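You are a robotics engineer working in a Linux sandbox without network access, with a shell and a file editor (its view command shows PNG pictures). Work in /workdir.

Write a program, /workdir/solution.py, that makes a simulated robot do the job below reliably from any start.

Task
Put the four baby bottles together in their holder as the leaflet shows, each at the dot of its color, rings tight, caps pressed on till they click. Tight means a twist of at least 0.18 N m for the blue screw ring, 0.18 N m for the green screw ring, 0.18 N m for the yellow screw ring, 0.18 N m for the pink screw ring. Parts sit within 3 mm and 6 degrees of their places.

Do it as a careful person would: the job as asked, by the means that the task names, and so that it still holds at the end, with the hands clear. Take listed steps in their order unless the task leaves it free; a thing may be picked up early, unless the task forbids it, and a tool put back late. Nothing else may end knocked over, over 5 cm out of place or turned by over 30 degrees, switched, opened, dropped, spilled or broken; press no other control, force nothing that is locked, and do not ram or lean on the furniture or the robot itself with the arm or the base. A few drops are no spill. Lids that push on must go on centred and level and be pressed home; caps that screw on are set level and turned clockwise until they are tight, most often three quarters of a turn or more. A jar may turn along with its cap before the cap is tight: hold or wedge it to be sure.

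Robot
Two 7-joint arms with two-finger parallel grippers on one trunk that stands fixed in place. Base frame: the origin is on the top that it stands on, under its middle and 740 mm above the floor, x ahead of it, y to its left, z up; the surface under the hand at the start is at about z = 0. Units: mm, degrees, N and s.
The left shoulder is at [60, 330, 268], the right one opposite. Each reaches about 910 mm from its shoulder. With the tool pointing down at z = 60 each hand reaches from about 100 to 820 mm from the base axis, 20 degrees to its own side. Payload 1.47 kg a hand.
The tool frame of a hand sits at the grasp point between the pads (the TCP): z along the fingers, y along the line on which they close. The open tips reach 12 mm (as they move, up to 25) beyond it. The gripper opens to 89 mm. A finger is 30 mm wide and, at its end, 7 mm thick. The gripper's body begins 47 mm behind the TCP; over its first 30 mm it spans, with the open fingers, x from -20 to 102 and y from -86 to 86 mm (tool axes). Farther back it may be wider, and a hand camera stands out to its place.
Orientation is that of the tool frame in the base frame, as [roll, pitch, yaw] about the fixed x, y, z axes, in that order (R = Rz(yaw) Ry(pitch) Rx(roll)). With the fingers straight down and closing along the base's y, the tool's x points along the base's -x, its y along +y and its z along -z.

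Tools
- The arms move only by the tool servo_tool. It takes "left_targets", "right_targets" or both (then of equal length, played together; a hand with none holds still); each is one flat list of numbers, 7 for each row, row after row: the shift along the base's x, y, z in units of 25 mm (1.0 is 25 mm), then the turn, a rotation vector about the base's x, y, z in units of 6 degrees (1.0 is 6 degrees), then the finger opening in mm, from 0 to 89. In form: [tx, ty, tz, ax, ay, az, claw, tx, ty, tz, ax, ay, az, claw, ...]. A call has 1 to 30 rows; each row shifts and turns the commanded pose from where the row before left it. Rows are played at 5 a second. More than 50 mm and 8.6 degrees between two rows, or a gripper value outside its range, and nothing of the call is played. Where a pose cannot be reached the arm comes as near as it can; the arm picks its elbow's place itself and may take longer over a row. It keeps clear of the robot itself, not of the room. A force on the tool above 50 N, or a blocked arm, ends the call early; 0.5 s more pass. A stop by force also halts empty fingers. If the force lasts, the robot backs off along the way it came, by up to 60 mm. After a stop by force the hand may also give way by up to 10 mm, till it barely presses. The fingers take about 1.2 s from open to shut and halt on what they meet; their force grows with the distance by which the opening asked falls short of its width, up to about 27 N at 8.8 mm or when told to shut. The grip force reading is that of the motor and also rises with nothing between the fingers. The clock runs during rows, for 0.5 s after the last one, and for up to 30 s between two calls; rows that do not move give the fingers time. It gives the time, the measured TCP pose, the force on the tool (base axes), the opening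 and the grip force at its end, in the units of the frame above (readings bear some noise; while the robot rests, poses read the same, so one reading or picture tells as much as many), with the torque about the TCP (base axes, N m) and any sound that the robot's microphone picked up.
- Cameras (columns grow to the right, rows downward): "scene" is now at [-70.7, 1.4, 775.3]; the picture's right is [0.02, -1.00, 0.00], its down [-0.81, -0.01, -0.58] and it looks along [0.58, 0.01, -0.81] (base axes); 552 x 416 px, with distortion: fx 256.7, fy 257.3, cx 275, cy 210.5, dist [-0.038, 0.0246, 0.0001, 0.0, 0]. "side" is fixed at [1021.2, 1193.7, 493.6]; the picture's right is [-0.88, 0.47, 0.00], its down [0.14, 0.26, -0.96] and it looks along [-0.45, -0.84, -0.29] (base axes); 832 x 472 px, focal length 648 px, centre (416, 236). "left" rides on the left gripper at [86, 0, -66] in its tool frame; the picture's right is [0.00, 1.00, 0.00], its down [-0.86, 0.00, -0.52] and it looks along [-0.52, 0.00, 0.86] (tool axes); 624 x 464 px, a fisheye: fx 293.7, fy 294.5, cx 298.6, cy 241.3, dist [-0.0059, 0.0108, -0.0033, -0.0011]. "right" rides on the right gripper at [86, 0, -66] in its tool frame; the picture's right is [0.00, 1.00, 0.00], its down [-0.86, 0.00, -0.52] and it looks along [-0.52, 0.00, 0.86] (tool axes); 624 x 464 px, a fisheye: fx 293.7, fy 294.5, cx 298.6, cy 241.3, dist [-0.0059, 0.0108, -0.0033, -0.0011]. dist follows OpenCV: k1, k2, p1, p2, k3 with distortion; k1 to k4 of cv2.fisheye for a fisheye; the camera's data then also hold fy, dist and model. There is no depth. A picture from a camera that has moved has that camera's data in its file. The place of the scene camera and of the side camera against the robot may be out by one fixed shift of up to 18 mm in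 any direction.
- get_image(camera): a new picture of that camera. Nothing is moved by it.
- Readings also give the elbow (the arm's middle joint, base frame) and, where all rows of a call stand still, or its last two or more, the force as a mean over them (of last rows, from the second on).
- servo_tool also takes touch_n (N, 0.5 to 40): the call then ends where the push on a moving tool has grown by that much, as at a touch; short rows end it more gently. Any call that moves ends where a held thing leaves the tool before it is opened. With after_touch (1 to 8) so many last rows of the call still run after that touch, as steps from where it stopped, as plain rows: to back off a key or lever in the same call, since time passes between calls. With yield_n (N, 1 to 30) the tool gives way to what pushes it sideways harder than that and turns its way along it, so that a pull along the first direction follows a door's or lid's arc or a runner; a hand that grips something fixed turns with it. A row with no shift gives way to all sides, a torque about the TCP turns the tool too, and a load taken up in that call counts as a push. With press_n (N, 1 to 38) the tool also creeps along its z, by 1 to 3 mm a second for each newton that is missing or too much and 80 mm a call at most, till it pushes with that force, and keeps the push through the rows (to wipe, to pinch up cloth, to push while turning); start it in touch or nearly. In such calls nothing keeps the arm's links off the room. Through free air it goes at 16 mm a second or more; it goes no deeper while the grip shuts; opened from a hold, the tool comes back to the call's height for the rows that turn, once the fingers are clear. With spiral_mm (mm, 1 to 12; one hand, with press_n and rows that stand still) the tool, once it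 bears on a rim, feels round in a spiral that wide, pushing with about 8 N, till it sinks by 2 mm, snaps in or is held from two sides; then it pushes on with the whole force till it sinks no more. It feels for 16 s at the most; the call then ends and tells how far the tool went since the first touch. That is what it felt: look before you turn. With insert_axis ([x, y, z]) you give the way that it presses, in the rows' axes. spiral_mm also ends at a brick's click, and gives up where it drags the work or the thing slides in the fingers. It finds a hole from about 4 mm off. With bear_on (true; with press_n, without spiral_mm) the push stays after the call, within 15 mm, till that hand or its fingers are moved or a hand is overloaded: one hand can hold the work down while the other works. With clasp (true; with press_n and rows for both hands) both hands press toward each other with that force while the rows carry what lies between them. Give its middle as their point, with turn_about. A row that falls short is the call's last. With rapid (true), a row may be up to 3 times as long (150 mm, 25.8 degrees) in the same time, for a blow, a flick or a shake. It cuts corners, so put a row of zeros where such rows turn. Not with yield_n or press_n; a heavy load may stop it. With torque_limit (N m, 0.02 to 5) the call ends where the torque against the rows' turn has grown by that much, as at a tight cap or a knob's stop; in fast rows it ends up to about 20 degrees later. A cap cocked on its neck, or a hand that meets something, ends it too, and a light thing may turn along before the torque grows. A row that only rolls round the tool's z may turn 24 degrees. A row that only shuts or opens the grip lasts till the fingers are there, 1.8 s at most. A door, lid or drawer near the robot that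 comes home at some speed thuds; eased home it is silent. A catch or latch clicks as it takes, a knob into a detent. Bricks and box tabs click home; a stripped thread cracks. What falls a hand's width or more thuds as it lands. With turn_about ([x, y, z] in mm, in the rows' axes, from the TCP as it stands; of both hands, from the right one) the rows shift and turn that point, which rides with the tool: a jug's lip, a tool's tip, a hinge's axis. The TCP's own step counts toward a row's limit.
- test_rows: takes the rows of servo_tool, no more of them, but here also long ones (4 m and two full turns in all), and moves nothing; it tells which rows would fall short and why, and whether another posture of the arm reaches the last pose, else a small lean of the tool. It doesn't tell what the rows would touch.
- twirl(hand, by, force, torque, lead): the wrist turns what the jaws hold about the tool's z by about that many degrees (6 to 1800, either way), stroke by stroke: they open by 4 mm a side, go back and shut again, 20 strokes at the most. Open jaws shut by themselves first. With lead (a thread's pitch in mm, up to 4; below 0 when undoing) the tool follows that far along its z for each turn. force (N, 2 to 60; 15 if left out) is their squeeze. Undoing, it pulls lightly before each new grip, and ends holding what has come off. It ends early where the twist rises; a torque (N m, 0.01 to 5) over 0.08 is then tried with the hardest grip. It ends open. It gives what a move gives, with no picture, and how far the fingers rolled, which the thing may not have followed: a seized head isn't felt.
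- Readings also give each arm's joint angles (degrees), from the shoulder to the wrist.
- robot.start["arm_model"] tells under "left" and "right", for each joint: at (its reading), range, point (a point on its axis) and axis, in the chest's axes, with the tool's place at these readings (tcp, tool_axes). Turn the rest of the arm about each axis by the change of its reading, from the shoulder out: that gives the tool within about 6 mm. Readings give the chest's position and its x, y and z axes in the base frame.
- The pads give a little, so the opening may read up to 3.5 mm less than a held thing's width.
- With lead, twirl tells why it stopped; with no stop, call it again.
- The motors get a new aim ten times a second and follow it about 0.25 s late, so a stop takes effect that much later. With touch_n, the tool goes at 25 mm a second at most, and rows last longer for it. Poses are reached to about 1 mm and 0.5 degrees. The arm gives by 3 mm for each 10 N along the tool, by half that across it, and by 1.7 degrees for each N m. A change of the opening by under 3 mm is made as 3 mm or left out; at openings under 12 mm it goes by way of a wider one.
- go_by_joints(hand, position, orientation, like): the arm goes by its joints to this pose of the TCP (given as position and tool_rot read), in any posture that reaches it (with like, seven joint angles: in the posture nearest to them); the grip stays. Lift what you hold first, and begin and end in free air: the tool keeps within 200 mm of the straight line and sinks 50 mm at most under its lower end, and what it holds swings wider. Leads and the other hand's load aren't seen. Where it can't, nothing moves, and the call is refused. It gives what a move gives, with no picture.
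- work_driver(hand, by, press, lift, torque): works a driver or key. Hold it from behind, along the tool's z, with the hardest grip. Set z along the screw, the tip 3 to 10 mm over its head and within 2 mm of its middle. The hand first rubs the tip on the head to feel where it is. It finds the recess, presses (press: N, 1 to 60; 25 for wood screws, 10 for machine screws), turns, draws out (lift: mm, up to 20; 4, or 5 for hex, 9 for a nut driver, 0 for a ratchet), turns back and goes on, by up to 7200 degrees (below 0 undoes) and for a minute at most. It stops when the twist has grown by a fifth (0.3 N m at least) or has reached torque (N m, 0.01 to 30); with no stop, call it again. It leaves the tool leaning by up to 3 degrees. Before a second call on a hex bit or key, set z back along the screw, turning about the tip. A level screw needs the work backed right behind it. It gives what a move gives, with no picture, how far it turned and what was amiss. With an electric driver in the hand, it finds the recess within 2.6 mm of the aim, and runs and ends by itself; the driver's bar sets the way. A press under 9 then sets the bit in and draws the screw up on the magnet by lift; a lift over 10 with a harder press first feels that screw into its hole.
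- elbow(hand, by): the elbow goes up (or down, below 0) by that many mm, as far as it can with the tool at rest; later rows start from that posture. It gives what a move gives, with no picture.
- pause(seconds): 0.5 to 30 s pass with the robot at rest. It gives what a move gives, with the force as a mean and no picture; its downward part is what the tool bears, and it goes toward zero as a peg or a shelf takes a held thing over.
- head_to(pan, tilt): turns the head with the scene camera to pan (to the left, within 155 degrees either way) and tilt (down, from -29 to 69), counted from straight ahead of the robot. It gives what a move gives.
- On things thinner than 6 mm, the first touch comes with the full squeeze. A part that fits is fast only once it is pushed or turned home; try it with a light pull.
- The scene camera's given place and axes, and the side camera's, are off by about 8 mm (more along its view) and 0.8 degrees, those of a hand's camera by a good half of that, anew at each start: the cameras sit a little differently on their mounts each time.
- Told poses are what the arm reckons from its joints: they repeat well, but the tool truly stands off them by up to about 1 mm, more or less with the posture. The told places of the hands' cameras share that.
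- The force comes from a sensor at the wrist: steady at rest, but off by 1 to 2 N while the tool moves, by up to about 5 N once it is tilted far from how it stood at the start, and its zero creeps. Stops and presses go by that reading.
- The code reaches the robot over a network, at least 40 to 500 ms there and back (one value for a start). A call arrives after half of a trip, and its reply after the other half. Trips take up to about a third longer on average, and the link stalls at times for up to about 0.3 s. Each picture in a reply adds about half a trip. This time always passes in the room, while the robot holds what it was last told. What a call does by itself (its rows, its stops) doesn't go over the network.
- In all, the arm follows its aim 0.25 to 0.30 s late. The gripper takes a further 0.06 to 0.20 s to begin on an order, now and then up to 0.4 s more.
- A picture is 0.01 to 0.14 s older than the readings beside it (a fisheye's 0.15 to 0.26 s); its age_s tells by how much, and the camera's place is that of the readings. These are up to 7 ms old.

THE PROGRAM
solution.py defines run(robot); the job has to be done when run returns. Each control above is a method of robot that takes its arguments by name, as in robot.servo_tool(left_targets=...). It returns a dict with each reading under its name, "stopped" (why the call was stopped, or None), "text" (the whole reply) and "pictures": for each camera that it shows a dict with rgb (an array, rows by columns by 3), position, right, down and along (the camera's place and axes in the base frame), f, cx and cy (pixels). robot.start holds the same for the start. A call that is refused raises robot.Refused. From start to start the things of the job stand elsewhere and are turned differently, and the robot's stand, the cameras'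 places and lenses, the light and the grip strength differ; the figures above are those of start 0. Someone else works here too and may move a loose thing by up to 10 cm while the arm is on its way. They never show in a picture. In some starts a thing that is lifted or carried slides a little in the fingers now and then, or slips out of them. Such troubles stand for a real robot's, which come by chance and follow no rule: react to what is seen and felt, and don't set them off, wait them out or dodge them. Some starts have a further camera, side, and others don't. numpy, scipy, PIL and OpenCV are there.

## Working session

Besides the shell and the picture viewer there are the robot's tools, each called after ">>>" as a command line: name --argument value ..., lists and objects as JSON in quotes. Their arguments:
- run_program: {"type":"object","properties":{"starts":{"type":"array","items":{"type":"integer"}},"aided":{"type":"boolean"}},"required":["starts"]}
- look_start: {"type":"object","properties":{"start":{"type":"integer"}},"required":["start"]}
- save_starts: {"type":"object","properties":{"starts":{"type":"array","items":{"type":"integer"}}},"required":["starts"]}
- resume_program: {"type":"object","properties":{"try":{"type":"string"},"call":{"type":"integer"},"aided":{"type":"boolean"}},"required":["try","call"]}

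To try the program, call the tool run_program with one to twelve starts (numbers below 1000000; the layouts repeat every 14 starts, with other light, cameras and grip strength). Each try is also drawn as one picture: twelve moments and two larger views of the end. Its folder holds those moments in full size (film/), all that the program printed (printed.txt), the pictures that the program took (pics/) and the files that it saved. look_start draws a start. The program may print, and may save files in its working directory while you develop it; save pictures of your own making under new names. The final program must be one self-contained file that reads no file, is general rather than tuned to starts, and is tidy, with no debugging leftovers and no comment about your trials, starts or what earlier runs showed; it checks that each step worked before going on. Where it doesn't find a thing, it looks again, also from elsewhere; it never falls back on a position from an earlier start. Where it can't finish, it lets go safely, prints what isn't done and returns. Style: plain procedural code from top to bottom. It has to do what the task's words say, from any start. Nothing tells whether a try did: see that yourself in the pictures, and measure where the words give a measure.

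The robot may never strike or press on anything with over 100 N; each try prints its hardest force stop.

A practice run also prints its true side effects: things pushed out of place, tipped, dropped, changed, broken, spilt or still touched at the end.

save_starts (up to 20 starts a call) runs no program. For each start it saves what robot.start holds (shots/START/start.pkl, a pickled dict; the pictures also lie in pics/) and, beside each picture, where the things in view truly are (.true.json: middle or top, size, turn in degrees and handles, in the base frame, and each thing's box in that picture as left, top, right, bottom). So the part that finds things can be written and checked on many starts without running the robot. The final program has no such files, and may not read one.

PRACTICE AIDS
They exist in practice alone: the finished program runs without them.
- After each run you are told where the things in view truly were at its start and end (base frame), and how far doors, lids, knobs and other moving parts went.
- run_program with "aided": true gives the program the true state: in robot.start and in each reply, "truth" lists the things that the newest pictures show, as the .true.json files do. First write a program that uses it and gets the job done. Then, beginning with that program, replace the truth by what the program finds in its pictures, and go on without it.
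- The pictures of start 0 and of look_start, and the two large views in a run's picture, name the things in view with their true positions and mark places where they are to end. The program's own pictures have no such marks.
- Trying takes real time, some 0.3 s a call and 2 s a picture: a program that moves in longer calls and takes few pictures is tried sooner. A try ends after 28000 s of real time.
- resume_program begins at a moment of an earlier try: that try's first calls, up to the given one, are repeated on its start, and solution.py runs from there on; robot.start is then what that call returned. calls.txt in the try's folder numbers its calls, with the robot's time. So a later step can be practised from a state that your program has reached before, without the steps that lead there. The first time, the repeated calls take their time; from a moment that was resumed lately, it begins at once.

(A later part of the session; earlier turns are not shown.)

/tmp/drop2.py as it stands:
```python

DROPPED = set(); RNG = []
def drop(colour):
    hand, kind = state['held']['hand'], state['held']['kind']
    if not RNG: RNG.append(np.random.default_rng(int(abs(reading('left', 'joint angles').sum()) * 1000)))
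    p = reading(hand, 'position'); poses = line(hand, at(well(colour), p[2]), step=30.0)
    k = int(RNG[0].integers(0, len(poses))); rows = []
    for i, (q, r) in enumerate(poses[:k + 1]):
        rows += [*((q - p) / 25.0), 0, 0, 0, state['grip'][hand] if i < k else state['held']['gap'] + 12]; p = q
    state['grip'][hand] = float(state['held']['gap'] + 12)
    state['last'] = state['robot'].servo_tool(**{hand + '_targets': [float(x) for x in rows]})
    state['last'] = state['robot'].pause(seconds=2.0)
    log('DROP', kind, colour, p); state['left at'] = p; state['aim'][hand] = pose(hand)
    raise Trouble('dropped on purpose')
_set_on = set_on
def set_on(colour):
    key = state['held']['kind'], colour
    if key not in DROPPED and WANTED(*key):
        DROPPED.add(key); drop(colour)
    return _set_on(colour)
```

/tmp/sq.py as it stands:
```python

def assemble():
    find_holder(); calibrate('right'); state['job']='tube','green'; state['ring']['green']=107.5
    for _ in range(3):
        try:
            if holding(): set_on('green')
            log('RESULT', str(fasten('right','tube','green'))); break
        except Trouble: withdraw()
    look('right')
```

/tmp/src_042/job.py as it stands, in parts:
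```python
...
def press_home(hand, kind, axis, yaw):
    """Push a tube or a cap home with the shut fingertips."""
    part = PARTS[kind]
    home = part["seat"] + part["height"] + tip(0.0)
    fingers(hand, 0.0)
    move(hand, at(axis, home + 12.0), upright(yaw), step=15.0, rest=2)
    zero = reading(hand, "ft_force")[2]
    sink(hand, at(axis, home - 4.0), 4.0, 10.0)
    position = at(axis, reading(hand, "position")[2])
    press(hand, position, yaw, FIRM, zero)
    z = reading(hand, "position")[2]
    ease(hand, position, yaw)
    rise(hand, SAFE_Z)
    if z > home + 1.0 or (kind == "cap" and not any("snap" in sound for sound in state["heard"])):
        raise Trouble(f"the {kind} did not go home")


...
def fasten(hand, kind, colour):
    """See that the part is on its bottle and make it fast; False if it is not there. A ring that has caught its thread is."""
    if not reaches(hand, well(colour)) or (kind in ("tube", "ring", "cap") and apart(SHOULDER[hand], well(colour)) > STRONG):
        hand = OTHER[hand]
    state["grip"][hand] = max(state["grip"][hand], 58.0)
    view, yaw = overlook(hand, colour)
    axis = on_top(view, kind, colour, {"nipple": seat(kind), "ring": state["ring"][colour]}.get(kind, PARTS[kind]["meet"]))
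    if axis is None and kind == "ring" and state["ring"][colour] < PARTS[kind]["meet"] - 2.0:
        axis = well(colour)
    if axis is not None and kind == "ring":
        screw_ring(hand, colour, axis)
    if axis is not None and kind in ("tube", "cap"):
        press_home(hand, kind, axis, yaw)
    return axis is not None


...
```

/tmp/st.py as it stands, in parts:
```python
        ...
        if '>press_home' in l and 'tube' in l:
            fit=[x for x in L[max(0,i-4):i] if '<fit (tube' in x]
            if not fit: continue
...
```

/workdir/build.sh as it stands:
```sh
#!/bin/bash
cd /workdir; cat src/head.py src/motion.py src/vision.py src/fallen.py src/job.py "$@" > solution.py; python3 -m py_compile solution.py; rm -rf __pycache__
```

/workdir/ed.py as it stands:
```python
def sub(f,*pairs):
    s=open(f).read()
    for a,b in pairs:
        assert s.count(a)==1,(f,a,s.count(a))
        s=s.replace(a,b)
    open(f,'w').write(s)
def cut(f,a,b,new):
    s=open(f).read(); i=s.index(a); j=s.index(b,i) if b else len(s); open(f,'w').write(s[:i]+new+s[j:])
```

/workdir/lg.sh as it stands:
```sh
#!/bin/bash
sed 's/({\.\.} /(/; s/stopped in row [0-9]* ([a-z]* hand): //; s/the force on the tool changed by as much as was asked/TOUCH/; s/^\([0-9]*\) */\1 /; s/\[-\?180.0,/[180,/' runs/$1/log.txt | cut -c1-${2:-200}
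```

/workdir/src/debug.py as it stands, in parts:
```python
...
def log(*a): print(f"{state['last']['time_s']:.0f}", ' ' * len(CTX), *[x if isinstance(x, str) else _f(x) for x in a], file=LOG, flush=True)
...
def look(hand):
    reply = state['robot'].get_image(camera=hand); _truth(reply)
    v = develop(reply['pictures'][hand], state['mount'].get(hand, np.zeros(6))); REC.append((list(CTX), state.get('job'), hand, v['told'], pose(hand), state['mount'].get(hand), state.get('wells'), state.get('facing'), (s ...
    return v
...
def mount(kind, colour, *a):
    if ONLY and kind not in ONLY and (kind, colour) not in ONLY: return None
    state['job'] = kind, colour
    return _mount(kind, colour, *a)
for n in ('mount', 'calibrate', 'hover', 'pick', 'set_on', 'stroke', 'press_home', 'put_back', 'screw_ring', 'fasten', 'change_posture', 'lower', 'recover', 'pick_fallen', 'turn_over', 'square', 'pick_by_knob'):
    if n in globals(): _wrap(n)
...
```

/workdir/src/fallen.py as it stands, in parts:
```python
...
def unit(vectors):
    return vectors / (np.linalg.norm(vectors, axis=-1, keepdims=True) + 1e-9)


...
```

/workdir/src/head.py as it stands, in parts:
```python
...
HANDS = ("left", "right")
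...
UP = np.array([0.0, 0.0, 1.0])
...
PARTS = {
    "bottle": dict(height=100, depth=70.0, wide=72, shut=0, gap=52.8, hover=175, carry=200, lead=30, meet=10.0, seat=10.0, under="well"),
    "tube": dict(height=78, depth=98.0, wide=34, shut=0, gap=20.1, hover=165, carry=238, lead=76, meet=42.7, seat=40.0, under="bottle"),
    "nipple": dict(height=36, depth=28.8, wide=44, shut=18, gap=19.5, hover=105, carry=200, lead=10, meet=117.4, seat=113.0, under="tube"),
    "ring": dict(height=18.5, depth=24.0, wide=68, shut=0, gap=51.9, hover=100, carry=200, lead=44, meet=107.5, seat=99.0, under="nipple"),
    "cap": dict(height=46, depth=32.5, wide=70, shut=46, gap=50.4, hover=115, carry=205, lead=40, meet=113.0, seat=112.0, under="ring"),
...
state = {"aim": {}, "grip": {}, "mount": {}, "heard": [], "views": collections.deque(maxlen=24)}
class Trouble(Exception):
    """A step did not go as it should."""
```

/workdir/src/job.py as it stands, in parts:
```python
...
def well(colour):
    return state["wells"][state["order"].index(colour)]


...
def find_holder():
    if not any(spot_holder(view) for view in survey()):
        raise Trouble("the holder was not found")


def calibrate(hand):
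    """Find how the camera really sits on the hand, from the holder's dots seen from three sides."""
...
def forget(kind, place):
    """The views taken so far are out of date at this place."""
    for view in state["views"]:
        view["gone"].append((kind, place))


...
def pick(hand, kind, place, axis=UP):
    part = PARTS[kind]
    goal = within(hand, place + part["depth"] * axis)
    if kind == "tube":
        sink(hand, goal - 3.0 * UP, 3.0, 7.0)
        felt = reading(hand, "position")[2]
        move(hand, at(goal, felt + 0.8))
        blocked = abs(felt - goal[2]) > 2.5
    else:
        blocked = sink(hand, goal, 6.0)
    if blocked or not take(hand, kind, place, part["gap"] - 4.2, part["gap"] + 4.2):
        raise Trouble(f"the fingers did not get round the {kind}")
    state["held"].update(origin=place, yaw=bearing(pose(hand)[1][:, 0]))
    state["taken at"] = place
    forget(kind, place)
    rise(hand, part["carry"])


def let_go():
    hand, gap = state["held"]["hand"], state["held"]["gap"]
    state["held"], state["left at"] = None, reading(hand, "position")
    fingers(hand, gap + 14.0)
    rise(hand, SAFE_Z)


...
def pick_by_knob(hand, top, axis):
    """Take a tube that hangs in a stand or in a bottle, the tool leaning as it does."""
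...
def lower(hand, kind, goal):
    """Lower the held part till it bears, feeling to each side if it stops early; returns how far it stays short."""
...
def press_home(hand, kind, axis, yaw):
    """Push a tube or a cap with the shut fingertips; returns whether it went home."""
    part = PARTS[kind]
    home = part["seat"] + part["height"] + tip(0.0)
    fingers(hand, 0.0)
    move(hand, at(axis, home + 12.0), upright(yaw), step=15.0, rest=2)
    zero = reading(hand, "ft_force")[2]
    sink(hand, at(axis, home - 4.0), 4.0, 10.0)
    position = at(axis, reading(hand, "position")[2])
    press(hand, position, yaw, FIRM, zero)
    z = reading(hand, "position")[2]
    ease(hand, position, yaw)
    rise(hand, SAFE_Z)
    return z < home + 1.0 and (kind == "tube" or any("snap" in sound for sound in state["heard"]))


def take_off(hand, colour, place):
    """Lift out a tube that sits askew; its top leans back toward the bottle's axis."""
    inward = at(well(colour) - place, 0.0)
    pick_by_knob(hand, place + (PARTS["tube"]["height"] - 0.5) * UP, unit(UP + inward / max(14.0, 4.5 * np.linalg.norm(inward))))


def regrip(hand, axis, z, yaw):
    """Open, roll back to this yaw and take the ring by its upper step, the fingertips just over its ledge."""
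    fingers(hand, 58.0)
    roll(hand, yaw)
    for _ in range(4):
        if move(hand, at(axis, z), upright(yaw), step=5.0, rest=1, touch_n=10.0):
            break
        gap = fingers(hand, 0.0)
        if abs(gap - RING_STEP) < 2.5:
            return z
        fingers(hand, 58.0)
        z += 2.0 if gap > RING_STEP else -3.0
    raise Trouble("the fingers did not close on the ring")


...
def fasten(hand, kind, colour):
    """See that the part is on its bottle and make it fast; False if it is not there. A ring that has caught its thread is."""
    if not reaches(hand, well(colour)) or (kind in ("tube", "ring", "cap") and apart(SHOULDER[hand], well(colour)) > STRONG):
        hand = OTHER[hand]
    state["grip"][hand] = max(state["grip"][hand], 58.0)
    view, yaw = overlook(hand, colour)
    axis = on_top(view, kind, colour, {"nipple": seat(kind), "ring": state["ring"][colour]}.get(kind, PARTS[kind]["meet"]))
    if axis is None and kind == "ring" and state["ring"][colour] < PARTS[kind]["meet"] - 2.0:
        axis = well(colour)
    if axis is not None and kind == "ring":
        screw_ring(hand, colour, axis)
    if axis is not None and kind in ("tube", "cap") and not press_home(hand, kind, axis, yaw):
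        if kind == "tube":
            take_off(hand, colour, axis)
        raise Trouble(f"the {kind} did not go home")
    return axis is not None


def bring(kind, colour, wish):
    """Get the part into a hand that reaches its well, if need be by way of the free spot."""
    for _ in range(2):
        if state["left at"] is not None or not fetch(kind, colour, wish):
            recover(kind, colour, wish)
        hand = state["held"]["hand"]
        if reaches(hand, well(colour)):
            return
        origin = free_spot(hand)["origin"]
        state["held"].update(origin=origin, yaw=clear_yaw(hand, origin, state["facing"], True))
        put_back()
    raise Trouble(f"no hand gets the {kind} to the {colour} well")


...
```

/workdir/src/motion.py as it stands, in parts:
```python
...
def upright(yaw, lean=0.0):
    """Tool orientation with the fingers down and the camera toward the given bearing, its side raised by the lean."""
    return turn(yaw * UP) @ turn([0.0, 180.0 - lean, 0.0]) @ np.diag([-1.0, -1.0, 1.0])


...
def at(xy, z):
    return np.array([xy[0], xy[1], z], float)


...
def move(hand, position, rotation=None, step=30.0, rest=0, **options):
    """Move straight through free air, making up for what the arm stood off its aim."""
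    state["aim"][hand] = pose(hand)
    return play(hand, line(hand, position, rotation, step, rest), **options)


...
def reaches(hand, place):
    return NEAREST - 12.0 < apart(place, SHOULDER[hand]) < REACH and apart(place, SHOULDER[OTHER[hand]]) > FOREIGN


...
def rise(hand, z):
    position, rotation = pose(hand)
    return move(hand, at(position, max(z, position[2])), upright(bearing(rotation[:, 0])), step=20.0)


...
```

```bash
cd /workdir && sed -i "s/if '<fit (tube' in x\]/if '<fit' in x and ' tube ' in x]/" /tmp/st.py; ./py /tmp/st.py
```

```text
139
0 [ -0.3    0.   143.3  140.9    1.14]
1 [ -0.27   0.22 144.22 141.     1.17]
5 [ -0.1    0.28 144.5  141.2    1.32]
50 [  0.3    1.08 145.2  141.7    1.61]
95 [  0.6    1.84 145.78 142.2    1.78]
99 [  6.24   2.13 145.98 142.48   1.88]
100 [  7.88   2.21 146.2  142.5    1.92]
('038_start197', -0.1, np.float64(2.0), 144.7, 141.7, 1.54)
('039_start186', 0.1, np.float64(1.1661903789690424), 145.7, 141.6, 1.74)
('039_start229', -0.0, np.float64(0.6324555320336939), 145.7, 141.9, 1.65)
('041_start192', 0.3, np.float64(1.3416407864998612), 145.9, 142.1, 1.88)
('041_start192', 0.3, np.float64(1.0770329614269003), 145.7, 142.3, 1.67)
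('041_start192', 0.4, np.float64(1.7204650534085242), 145.7, 142.5, 1.7)
('041_start196', 0.4, np.float64(1.8439088914586115), 145.1, 141.6, 1.62)
('041_start196', 0.4, np.float64(1.843908891458562), 145.4, 141.6, 1.59)
('041_start200', 0.5, np.float64(2.209072203437454), 145.2, 141.6, 1.56)
('042_start299', 0.3, np.float64(1.9697715603592358), 145.1, 141.6, 1.34)
('042_start304', 0.1, np.float64(2.163330765278373), 145.2, 141.7, 1.46)
('042_start304', -0.1, np.float64(1.886796226411322), 145.1, 141.6, 1.45)
('042_start305', 0.2, np.float64(1.6124515496596958), 145.8, 142.4, 1.46)
('042_start305', 0.0, np.float64(1.4422205101855867), 146.2, 142.5, 1.64)
('042_start305', 0.1, np.float64(1.6124515496597347), 145.9, 142.4, 1.6)
('042_start305', 0.3, np.float64(1.0770329614269003), 146.0, 142.4, 1.59)
('042_start308', 0.2, np.float64(1.8439088914585835), 145.3, 142.1, 1.22)
('042_start308', 0.3, np.float64(1.7204650534085184), 145.8, 142.0, 1.47)
('042_start308', 0.3, np.float64(0.6324555320336736), 145.9, 142.2, 1.43)
```

```bash
cd /workdir && cat ed.py | head -30; python3 - <<'E'
from ed import *
sub('src/job.py',
('''    state["taken at"] = place
    forget(kind, place)
    rise(hand, part["carry"])
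''','''    state["taken at"] = place
    forget(kind, place)
'''),
('''def take_off(hand, colour, place):
    """Lift out a tube that sits askew; its top leans back toward the bottle's axis."""
    inward = at(well(colour) - place, 0.0)
    pick_by_knob(hand, place + (PARTS["tube"]["height"] - 0.5) * UP, unit(UP + inward / max(14.0, 4.5 * np.linalg.norm(inward))))
''','''def straighten(hand, colour, place):
    """Set a tube right that sits askew, its top leaning back toward the bottle's axis. The well holds the bottle meanwhile."""
    inward = at(well(colour) - place, 0.0)
    pick_by_knob(hand, place + (PARTS["tube"]["height"] - 0.5) * UP, unit(UP + inward / max(14.0, 4.5 * np.linalg.norm(inward))))
    rotation = upright(state["held"]["yaw"])
    grip = -rotation @ state["held"]["foot"]
    move(hand, place + grip + 8.0 * UP, rotation, step=1.5, rest=2)
    lower(hand, "tube", at(well(colour), place[2]) + grip)
    let_go()
'''),
('''            take_off(hand, colour, axis)''','''            straighten(hand, colour, axis)'''),
('''        hand = state["held"]["hand"]
        if reaches(hand, well(colour)):
            return
''','''        hand = state["held"]["hand"]
        rise(hand, PARTS[kind]["carry"])
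        if reaches(hand, well(colour)):
            return
'''),
)
E
grep -n "pick(\|pick_by_knob(" src/job.py; sed -i "s/'square', 'pick_by_knob'/'straighten', 'pick_by_knob'/" src/debug.py; ./build.sh src/debug.py /tmp/sq.py; sed -n 190,215p runs/042_start303/calls.txt | cut -c1-120
```

```text
def sub(f,*pairs):
    s=open(f).read()
    for a,b in pairs:
        assert s.count(a)==1,(f,a,s.count(a))
        s=s.replace(a,b)
    open(f,'w').write(s)
def cut(f,a,b,new):
    s=open(f).read(); i=s.index(a); j=s.index(b,i) if b else len(s); open(f,'w').write(s[:i]+new+s[j:])
231:def pick(hand, kind, place, axis=UP):
303:            pick(hand, kind, seen)
501:def pick_by_knob(hand, top, axis):
509:    pick(hand, "tube", foot, axis)
523:                return pick(hand, kind, seen)
526:            return pick_by_knob(hand, at(middle + PARTS[kind]["height"] / 2 * axis, level + PARTS[kind]["height"]), axis)
594:    pick_by_knob(hand, place + (PARTS["tube"]["height"] - 0.5) * UP, unit(UP + inward / max(14.0, 4.5 * np.linalg.norm(inward))))
190 290.1 s get_image
191 292.3 s servo_tool
192 294.1 s servo_tool
193 295.0 s servo_tool
194 296.5 s servo_tool
195 298.5 s servo_tool
196 300.6 s servo_tool
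197 301.8 s servo_tool
198 303.8 s servo_tool
199 305.0 s servo_tool
200 306.3 s servo_tool
201 307.4 s go_by_joints
202 307.4 s get_image
203 309.4 s servo_tool
204 311.2 s servo_tool
205 312.1 s servo_tool
206 313.5 s servo_tool
207 315.5 s servo_tool
208 317.5 s servo_tool
209 318.7 s servo_tool
210 320.6 s servo_tool
211 321.8 s servo_tool
212 323.1 s servo_tool
213 324.1 s go_by_joints
214 324.1 s get_image
215 326.1 s servo_tool
```

>>> resume_program --try "042_start303" --call 199 --aided true

```text
start 303: the program ran to its end; ended at 372 s after 51 calls; force stops 0; side effects: none; picture: runs/045_start303/film.png
truly, at the start (base frame, mm): bottle holder middle [384.0, -108.0, 16.0], turned 91.0 degrees; blue baby bottle middle [473.0, -388.0, 60.0], turned 89.0 degrees; vent tube middle [563.0, -497.0, 52.0], turned 89.0 degrees; rubber nipple middle [546.0, 126.0, 28.0], turned 90.0 degrees; green baby bottle middle [388.0, -434.0, 60.0], turned 89.0 degrees; vent tube middle [564.0, -441.0, 52.0], turned 89.0 degrees; rubber nipple middle [546.0, 210.0, 28.0], turned 90.0 degrees; yellow baby bottle middle [390.0, -342.0, 60.0], turned 89.0 degrees; vent tube middle [565.0, -385.0, 52.0], turned 89.0 degrees; rubber nipple middle [546.0, 294.0, 28.0], turned 90.0 degrees; pink baby bottle middle [472.0, -480.0, 60.0], turned 89.0 degrees; vent tube middle [566.0, -329.0, 52.0], turned 89.0 degrees; rubber nipple middle [546.0, 378.0, 28.0], turned 90.0 degrees; blue screw ring middle [462.0, 294.0, 19.0], turned 90.0 degrees; blue bottle cap middle [376.0, 210.0, 33.0], turned 90.0 degrees; green screw ring middle [462.0, 126.0, 19.0], turned 90.0 degrees
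truly, at the end (base frame, mm): bottle holder middle [371.0, -114.0, 16.0], turned 87.0 degrees; blue baby bottle middle [357.0, -240.0, 60.0], turned 87.0 degrees; vent tube middle [563.0, -497.0, 52.0], turned 89.0 degrees; rubber nipple middle [546.0, 126.0, 28.0], turned 90.0 degrees; green baby bottle middle [366.0, -152.0, 63.0], turned 89.0 degrees; vent tube middle [377.0, -146.0, 84.0], turned 90.0 degrees; rubber nipple middle [546.0, 210.0, 28.0], turned 90.0 degrees; yellow baby bottle middle [367.0, -70.0, 60.0], turned 86.0 degrees; vent tube middle [357.0, -240.0, 79.0], turned 86.0 degrees; rubber nipple middle [546.0, 294.0, 28.0], turned 90.0 degrees; pink baby bottle middle [372.0, 14.0, 60.0], turned 86.0 degrees; vent tube middle [372.0, 14.0, 79.0], turned 86.0 degrees; rubber nipple middle [546.0, 378.0, 28.0], turned 90.0 degrees; blue screw ring middle [462.0, 294.0, 19.0], turned 90.0 degrees; blue bottle cap middle [376.0, 210.0, 33.0], turned 90.0 degrees; green screw ring middle [462.0, 126.0, 19.0], turned 90.0 degrees
not done: the pink bottle, from its bottle on
not done: the yellow bottle, from its bottle on
not done: the green bottle, from its bottle on
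not done: the blue bottle, from its bottle on
```

```bash
cd /workdir && ./lg.sh 045_start303 200 | sed -n 17,80p; ls runs/045_start303/film
```

```text
339 .press [380.7,-148.7,145.9] [179.8,-0.1,0.3] F [0.2,0.4,19.0] Mz 0.00 g 0.00 21.90  
341 .press [381.6,-148.6,145.4] [179.9,-0.3,0.4] F [-1.0,0.1,37.5] Mz 0.01 g 0.00 22.30  
342 .press [381.8,-148.5,145.3] [179.9,-0.3,0.4] F [-1.4,0.0,39.3] Mz 0.01 g 0.00 22.10  
344 .ease [381.3,-148.9,146.3] [179.9,0.0,0.4] F [-0.6,-0.2,0.7] Mz 0.02 g 0.00 21.00  
345 <press_home False
345 >straighten (right green [380.7,-149.0,42.7])
345 >pick_by_knob (right [380.7,-149.0,120.2] [-0.2,-0.1,1.0])
351 >pick (right tube [396.9,-143.9,44.1] [-0.2,-0.1,1.0])
353 .sink [377.2,-150.0,143.1] [-176.0,-11.7,-0.8] F [-0.3,0.2,-0.3] Mz 0.00 g 33.90 0.10  
354 .sink [376.6,-150.0,140.3] [-176.0,-12.2,-1.3] F [-0.4,-0.2,0.3] Mz 0.02 g 33.90 0.40 TOUCH 
357 .fingers [376.7,-150.1,141.4] [-176.1,-12.2,-1.3] F [-0.1,0.1,-0.5] Mz 0.00 g 19.90 28.50  
359 TRUE straighten vent tube [-0.8,-2.1,59.9] tilt 4 exp [-1.0,0.0,60.6]
359 >lower (right tube [378.5,-150.0,142.3])
360 TRUE sink vent tube [-0.5,-1.7,60.0] tilt 4 exp [-1.0,0.0,60.6]
360 OFF tube [11.0,-5.3,-19.9]
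360 .sink [378.3,-150.0,147.0] [-179.7,-0.2,-1.0] F [1.7,1.9,-0.6] Mz -0.03 g 19.90 28.20  
362 TRUE sink vent tube [-0.6,-1.6,60.4] tilt 3 exp [-1.0,0.0,60.6]
362 OFF tube [10.9,-5.3,-20.0]
362 .sink [378.5,-149.6,143.4] [180,-0.1,-1.4] F [-0.1,1.5,0.2] Mz -0.01 g 19.90 28.20 TOUCH 
362 <lower 1.10
364 .fingers [377.3,-150.6,143.4] [179.6,0.5,-1.4] F [-0.6,-0.4,-0.1] Mz 0.01 g 33.50 0.20  
365 !trouble the tube did not go home
365 >fasten (right tube green)
367 look 8 right [347.5,-150.6,200.0] q [29.0,-24.0,3.0,145.0,1.0,59.0,30.0]
368 look 9 right [331.4,-154.3,200.4] q [32.0,-27.0,1.0,148.0,1.0,60.0,35.0]
368 <fit (tube [360.3,-155.8,42.7] 9.00) ([364.5,-145.8,42.7] 0.38)
368 <fit (bottle [360.3,-155.8,10.0] 3.00) ([362.5,-152.0,10.0] 0.34)
368 <fasten False
368 RESULT False
368 look 10 right [331.4,-154.3,200.4] q [32.0,-27.0,1.0,148.0,1.0,60.0,35.0]
372 mounts [0.9,1.5,-4.7,0.2,0.2,0.1]
00_304s.png
01_304s.png
02_321s.png
03_321s.png
04_321s.png
05_339s.png
06_339s.png
07_357s.png
08_357s.png
09_357s.png
10_372s.png
11_372s.png
```

View /workdir/runs/045_start303/film.png

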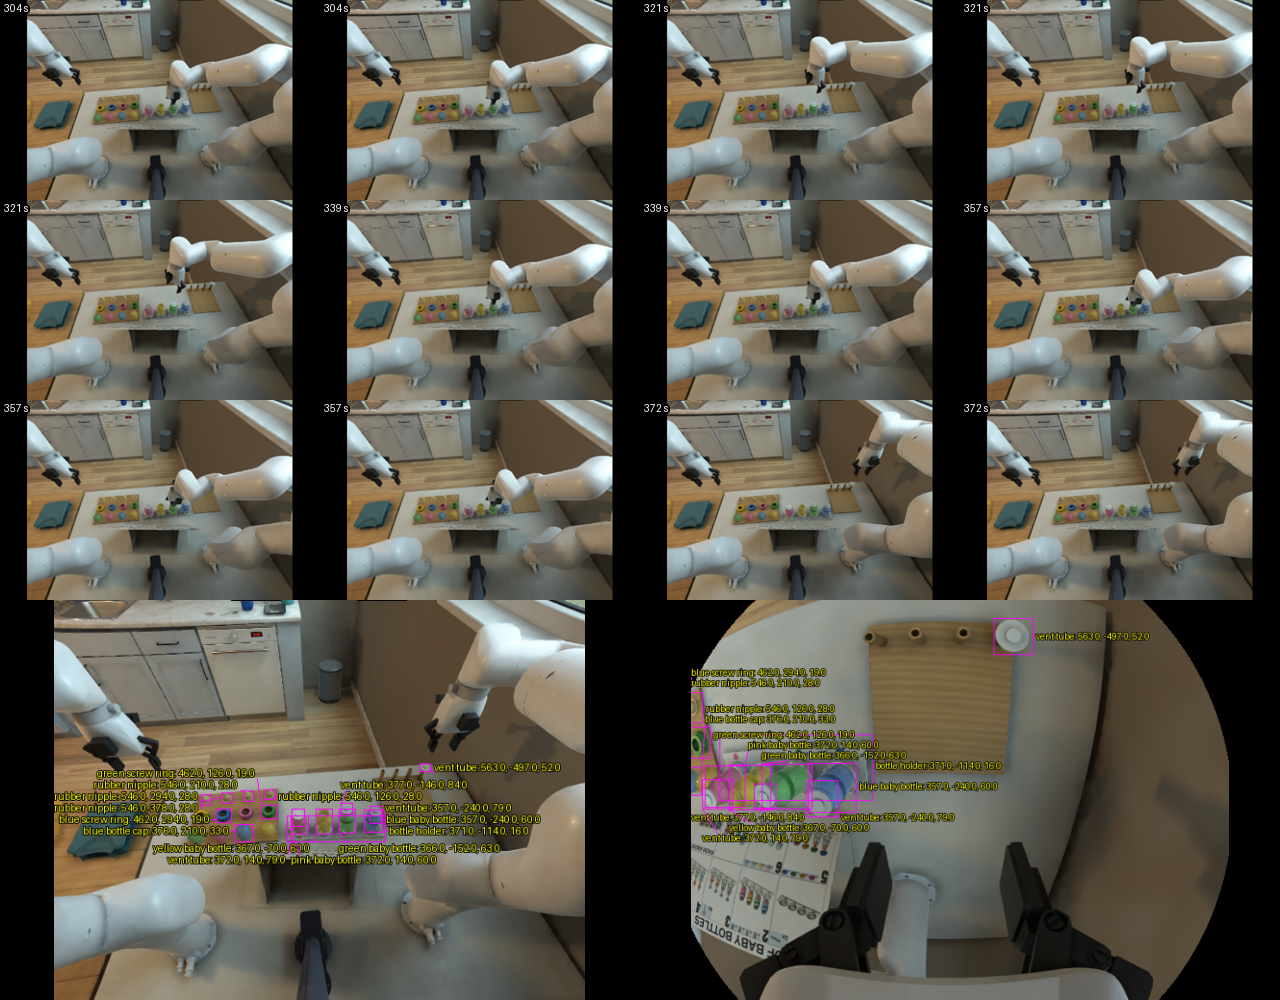

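```bash
cd /workdir && python3 - <<'E'
from ed import *
cut('src/job.py','def straighten(','def regrip(','')
sub('src/job.py',
('''    if axis is not None and kind in ("tube", "cap") and not press_home(hand, kind, axis, yaw):
        if kind == "tube":
            straighten(hand, colour, axis)
        raise Trouble(f"the {kind} did not go home")
''','''    if axis is not None and kind in ("tube", "cap"):
        press_home(hand, kind, axis, yaw)
'''),
('''    """Push a tube or a cap with the shut fingertips; returns whether it went home."""''','''    """Push a tube or a cap home with the shut fingertips."""'''),
('''    return z < home + 1.0 and (kind == "tube" or any("snap" in sound for sound in state["heard"]))
''','''    if z > home + 1.0 or kind == "cap" and not any("snap" in sound for sound in state["heard"]):
        raise Trouble(f"the {kind} did not go home")
'''),
('''    state["taken at"] = place
    forget(kind, place)
''','''    state["taken at"] = place
    forget(kind, place)
    rise(hand, part["carry"])
'''),
('''        rise(hand, PARTS[kind]["carry"])
        if reaches(hand, well(colour)):
''','''        if reaches(hand, well(colour)):
'''))
E
sed -n 178,190p runs/042_start303/calls.txt; diff <(sed -n '/^def press_home/,/^def regrip/p' /tmp/src_042/job.py) <(sed -n '/^def press_home/,/^def regrip/p' src/job.py)
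```

```text
178 271.7 s servo_tool
179 273.7 s servo_tool
180 276.1 s go_by_joints
181 276.2 s get_image
182 278.6 s servo_tool
183 279.8 s servo_tool
184 283.6 s servo_tool
185 285.3 s servo_tool
186 286.7 s servo_tool
187 287.9 s servo_tool
188 289.2 s servo_tool
189 290.1 s go_by_joints
190 290.1 s get_image
14c14
<     if z > home + 1.0 or (kind == "cap" and not any("snap" in sound for sound in state["heard"])):
---
>     if z > home + 1.0 or kind == "cap" and not any("snap" in sound for sound in state["heard"]):
```

```bash
cd /workdir && sed -i 's/if z > home + 1.0 or kind == "cap" and not any("snap" in sound for sound in state\["heard"\]):/if z > home + 1.0 or (kind == "cap" and not any("snap" in sound for sound in state["heard"])):/' src/job.py; cat > /tmp/sq.py <<'E'

def assemble():
    global sink
    state['job']='tube','green'; state['ring']['green']=107.5; state['grip']['right']=0
    state['held']={'hand':'right','kind':'tube','gap':19.9,'lean':0.0,'foot':np.array([0,0,98.9])}
    real=sink; n=[0]
    def sink(*a):
        n[0]+=1
        return real(*a) if n[0]>2 else False
    lower('right','tube',np.array([378.9,-149.6,141.6])); let_go()
    find_holder(); calibrate('right')
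    log('RESULT', str(fasten('right','tube','green')))
    look('right')
E
./build.sh src/debug.py /tmp/sq.py
```

```text
(no output)
```

>>> resume_program --try "042_start303" --call 185 --aided true

```text
start 303: the program ran to its end; ended at 345 s after 42 calls; force stops 0; side effects: none; picture: runs/046_start303/film.png
truly, at the start (base frame, mm): bottle holder middle [384.0, -108.0, 16.0], turned 91.0 degrees; blue baby bottle middle [473.0, -388.0, 60.0], turned 89.0 degrees; vent tube middle [563.0, -497.0, 52.0], turned 89.0 degrees; rubber nipple middle [546.0, 126.0, 28.0], turned 90.0 degrees; green baby bottle middle [388.0, -434.0, 60.0], turned 89.0 degrees; vent tube middle [564.0, -441.0, 52.0], turned 89.0 degrees; rubber nipple middle [546.0, 210.0, 28.0], turned 90.0 degrees; yellow baby bottle middle [390.0, -342.0, 60.0], turned 89.0 degrees; vent tube middle [565.0, -385.0, 52.0], turned 89.0 degrees; rubber nipple middle [546.0, 294.0, 28.0], turned 90.0 degrees; pink baby bottle middle [472.0, -480.0, 60.0], turned 89.0 degrees; vent tube middle [566.0, -329.0, 52.0], turned 89.0 degrees; rubber nipple middle [546.0, 378.0, 28.0], turned 90.0 degrees; blue screw ring middle [462.0, 294.0, 19.0], turned 90.0 degrees; blue bottle cap middle [376.0, 210.0, 33.0], turned 90.0 degrees; green screw ring middle [462.0, 126.0, 19.0], turned 90.0 degrees
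truly, at the end (base frame, mm): bottle holder middle [384.0, -108.0, 16.0], turned 90.0 degrees; blue baby bottle middle [377.0, -235.0, 60.0], turned 90.0 degrees; vent tube middle [563.0, -497.0, 52.0], turned 89.0 degrees; rubber nipple middle [546.0, 126.0, 28.0], turned 90.0 degrees; green baby bottle middle [377.0, -150.0, 60.0], turned 90.0 degrees; vent tube middle [377.0, -150.0, 79.0], turned 90.0 degrees; rubber nipple middle [546.0, 210.0, 28.0], turned 90.0 degrees; yellow baby bottle middle [377.0, -64.0, 60.0], turned 90.0 degrees; vent tube middle [377.0, -235.0, 79.0], turned 89.0 degrees; rubber nipple middle [546.0, 294.0, 28.0], turned 90.0 degrees; pink baby bottle middle [376.0, 19.0, 60.0], turned 90.0 degrees; vent tube middle [377.0, 19.0, 79.0], turned 90.0 degrees; rubber nipple middle [546.0, 378.0, 28.0], turned 90.0 degrees; blue screw ring middle [462.0, 294.0, 19.0], turned 90.0 degrees; blue bottle cap middle [376.0, 210.0, 33.0], turned 90.0 degrees; green screw ring middle [462.0, 126.0, 19.0], turned 90.0 degrees
not done: the pink bottle, from its bottle on
not done: the yellow bottle, from its bottle on
not done: the green bottle, from its bottle on
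not done: the blue bottle, from its bottle on
```

```bash
cd /workdir && ./lg.sh 046_start303 170 | grep -v TRUE | head -50
```

```text
285 >lower (right tube [378.9,-149.6,141.6])
286 OFF tube [3.1,-1.0,-27.0]
288 OFF tube [5.3,-1.1,-23.9]
288 .sink [381.1,-150.3,143.4] [-179.8,-0.6,0.2] F [-0.4,0.4,-0.2] Mz 0.01 g 19.90 28.20 TOUCH 
289 OFF tube [1.1,-4.1,-26.0]
291 OFF tube [2.4,-4.2,-23.9]
291 .sink [378.3,-147.5,143.7] [-179.6,-0.8,0.3] F [-0.3,0.3,-0.4] Mz 0.00 g 19.90 27.90 TOUCH 
292 OFF tube [1.3,-2.2,-27.0]
294 OFF tube [1.3,-1.1,-22.0]
294 .sink [376.9,-149.5,141.7] [-179.6,-0.7,0.3] F [-0.6,-0.1,0.1] Mz 0.01 g 19.90 28.10 TOUCH 
294 <lower 0.10
295 .fingers [376.9,-149.5,141.6] [-179.6,-0.7,0.3] F [-0.4,0.2,-0.5] Mz 0.01 g 33.50 0.10  
302 look 0 left [456.0,274.6,320.1] q [7.0,-16.0,1.0,118.0,0.0,78.0,8.0]
307 look 1 right [433.9,-396.0,319.6] q [-12.0,-19.0,2.0,121.0,1.0,78.0,-10.0]
310 look 2 right [501.5,-96.9,320.1] q [22.0,4.0,6.0,97.0,-0.0,79.0,28.0]
310 >calibrate (right)
313 look 3 right [418.4,-146.7,240.1] q [23.0,-13.0,4.0,129.0,1.0,64.0,-34.0]
316 look 4 right [417.9,-146.5,239.9] q [24.0,-13.0,3.0,129.0,1.0,64.0,86.0]
319 look 5 right [417.8,-147.0,279.7] q [29.0,-15.0,-2.0,124.0,-1.0,71.0,27.0]
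323 look 6 right [417.9,-147.2,149.4] q [28.0,-7.0,-1.0,138.0,-0.0,48.0,27.0]
323 >fasten (right tube green)
326 look 7 right [347.1,-148.7,199.9] q [30.0,-24.0,2.0,145.0,1.0,59.0,31.0]
326 <fit (tube [377.4,-149.7,42.7] 9.00) ([377.4,-148.7,42.7] 1.51)
326 <fit (bottle [377.4,-149.7,10.0] 3.00) ([375.2,-148.7,10.0] 0.88)
326 >press_home (right tube [377.4,-148.7,42.7] 0.56)
328 .fingers [347.6,-148.7,199.8] [-179.9,0.1,0.5] F [-0.6,0.0,-0.5] Mz 0.01 g 0.00 18.20  
331 .sink [377.8,-148.4,148.3] [179.9,-0.2,0.5] F [-0.4,0.0,-0.4] Mz 0.01 g 0.00 18.70  
333 .sink [378.1,-147.9,145.4] [180,0.3,0.5] F [-0.8,-0.2,0.0] Mz 0.00 g 0.00 17.90 TOUCH 
335 .press [377.0,-148.7,144.0] [179.9,0.0,1.1] F [1.1,1.7,15.8] Mz 0.01 g 0.00 22.30  
337 .press [377.3,-148.8,141.9] [179.8,0.1,0.8] F [0.4,-0.3,34.2] Mz 0.01 g 0.00 21.90  
338 .press [377.8,-148.7,141.8] [179.9,0.1,0.8] F [-1.7,-0.4,40.3] Mz 0.01 g 0.00 21.80  
340 .ease [377.0,-149.3,144.9] [179.9,0.0,0.8] F [-0.5,-0.3,-0.4] Mz 0.00 g 0.00 17.70  
341 <fasten True
341 RESULT True
341 look 8 right [376.6,-149.3,200.8] q [28.0,-18.0,2.0,140.0,0.0,58.0,28.0]
345 mounts [0.7,1.1,-5.0,0.1,0.2,0.1]
```

```bash
cd /workdir && cat > /tmp/drop5.py <<'E'

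WANTED = lambda kind, colour: kind == 'tube' and state['order'].index(colour) in (0, 1) or (kind in ('ring', 'cap') and colour == 'blue')
def assemble():
    find_holder()
    for hand in HANDS[::-1]: calibrate(hand)
    for kind, following in zip(PARTS, [*PARTS, None][1:]):
        for number in (3, 0, 2, 1):
            colour = state['order'][number]
            if state['next'][colour] == kind and (kind in ('bottle', 'tube') or colour == 'blue'):
                wrong = mount(kind, colour); log('RESULT', kind, colour, str(wrong))
                if not wrong: state['next'][colour] = following
E
./build.sh src/debug.py /tmp/drop2.py /tmp/drop5.py
```

```text
(no output)
```

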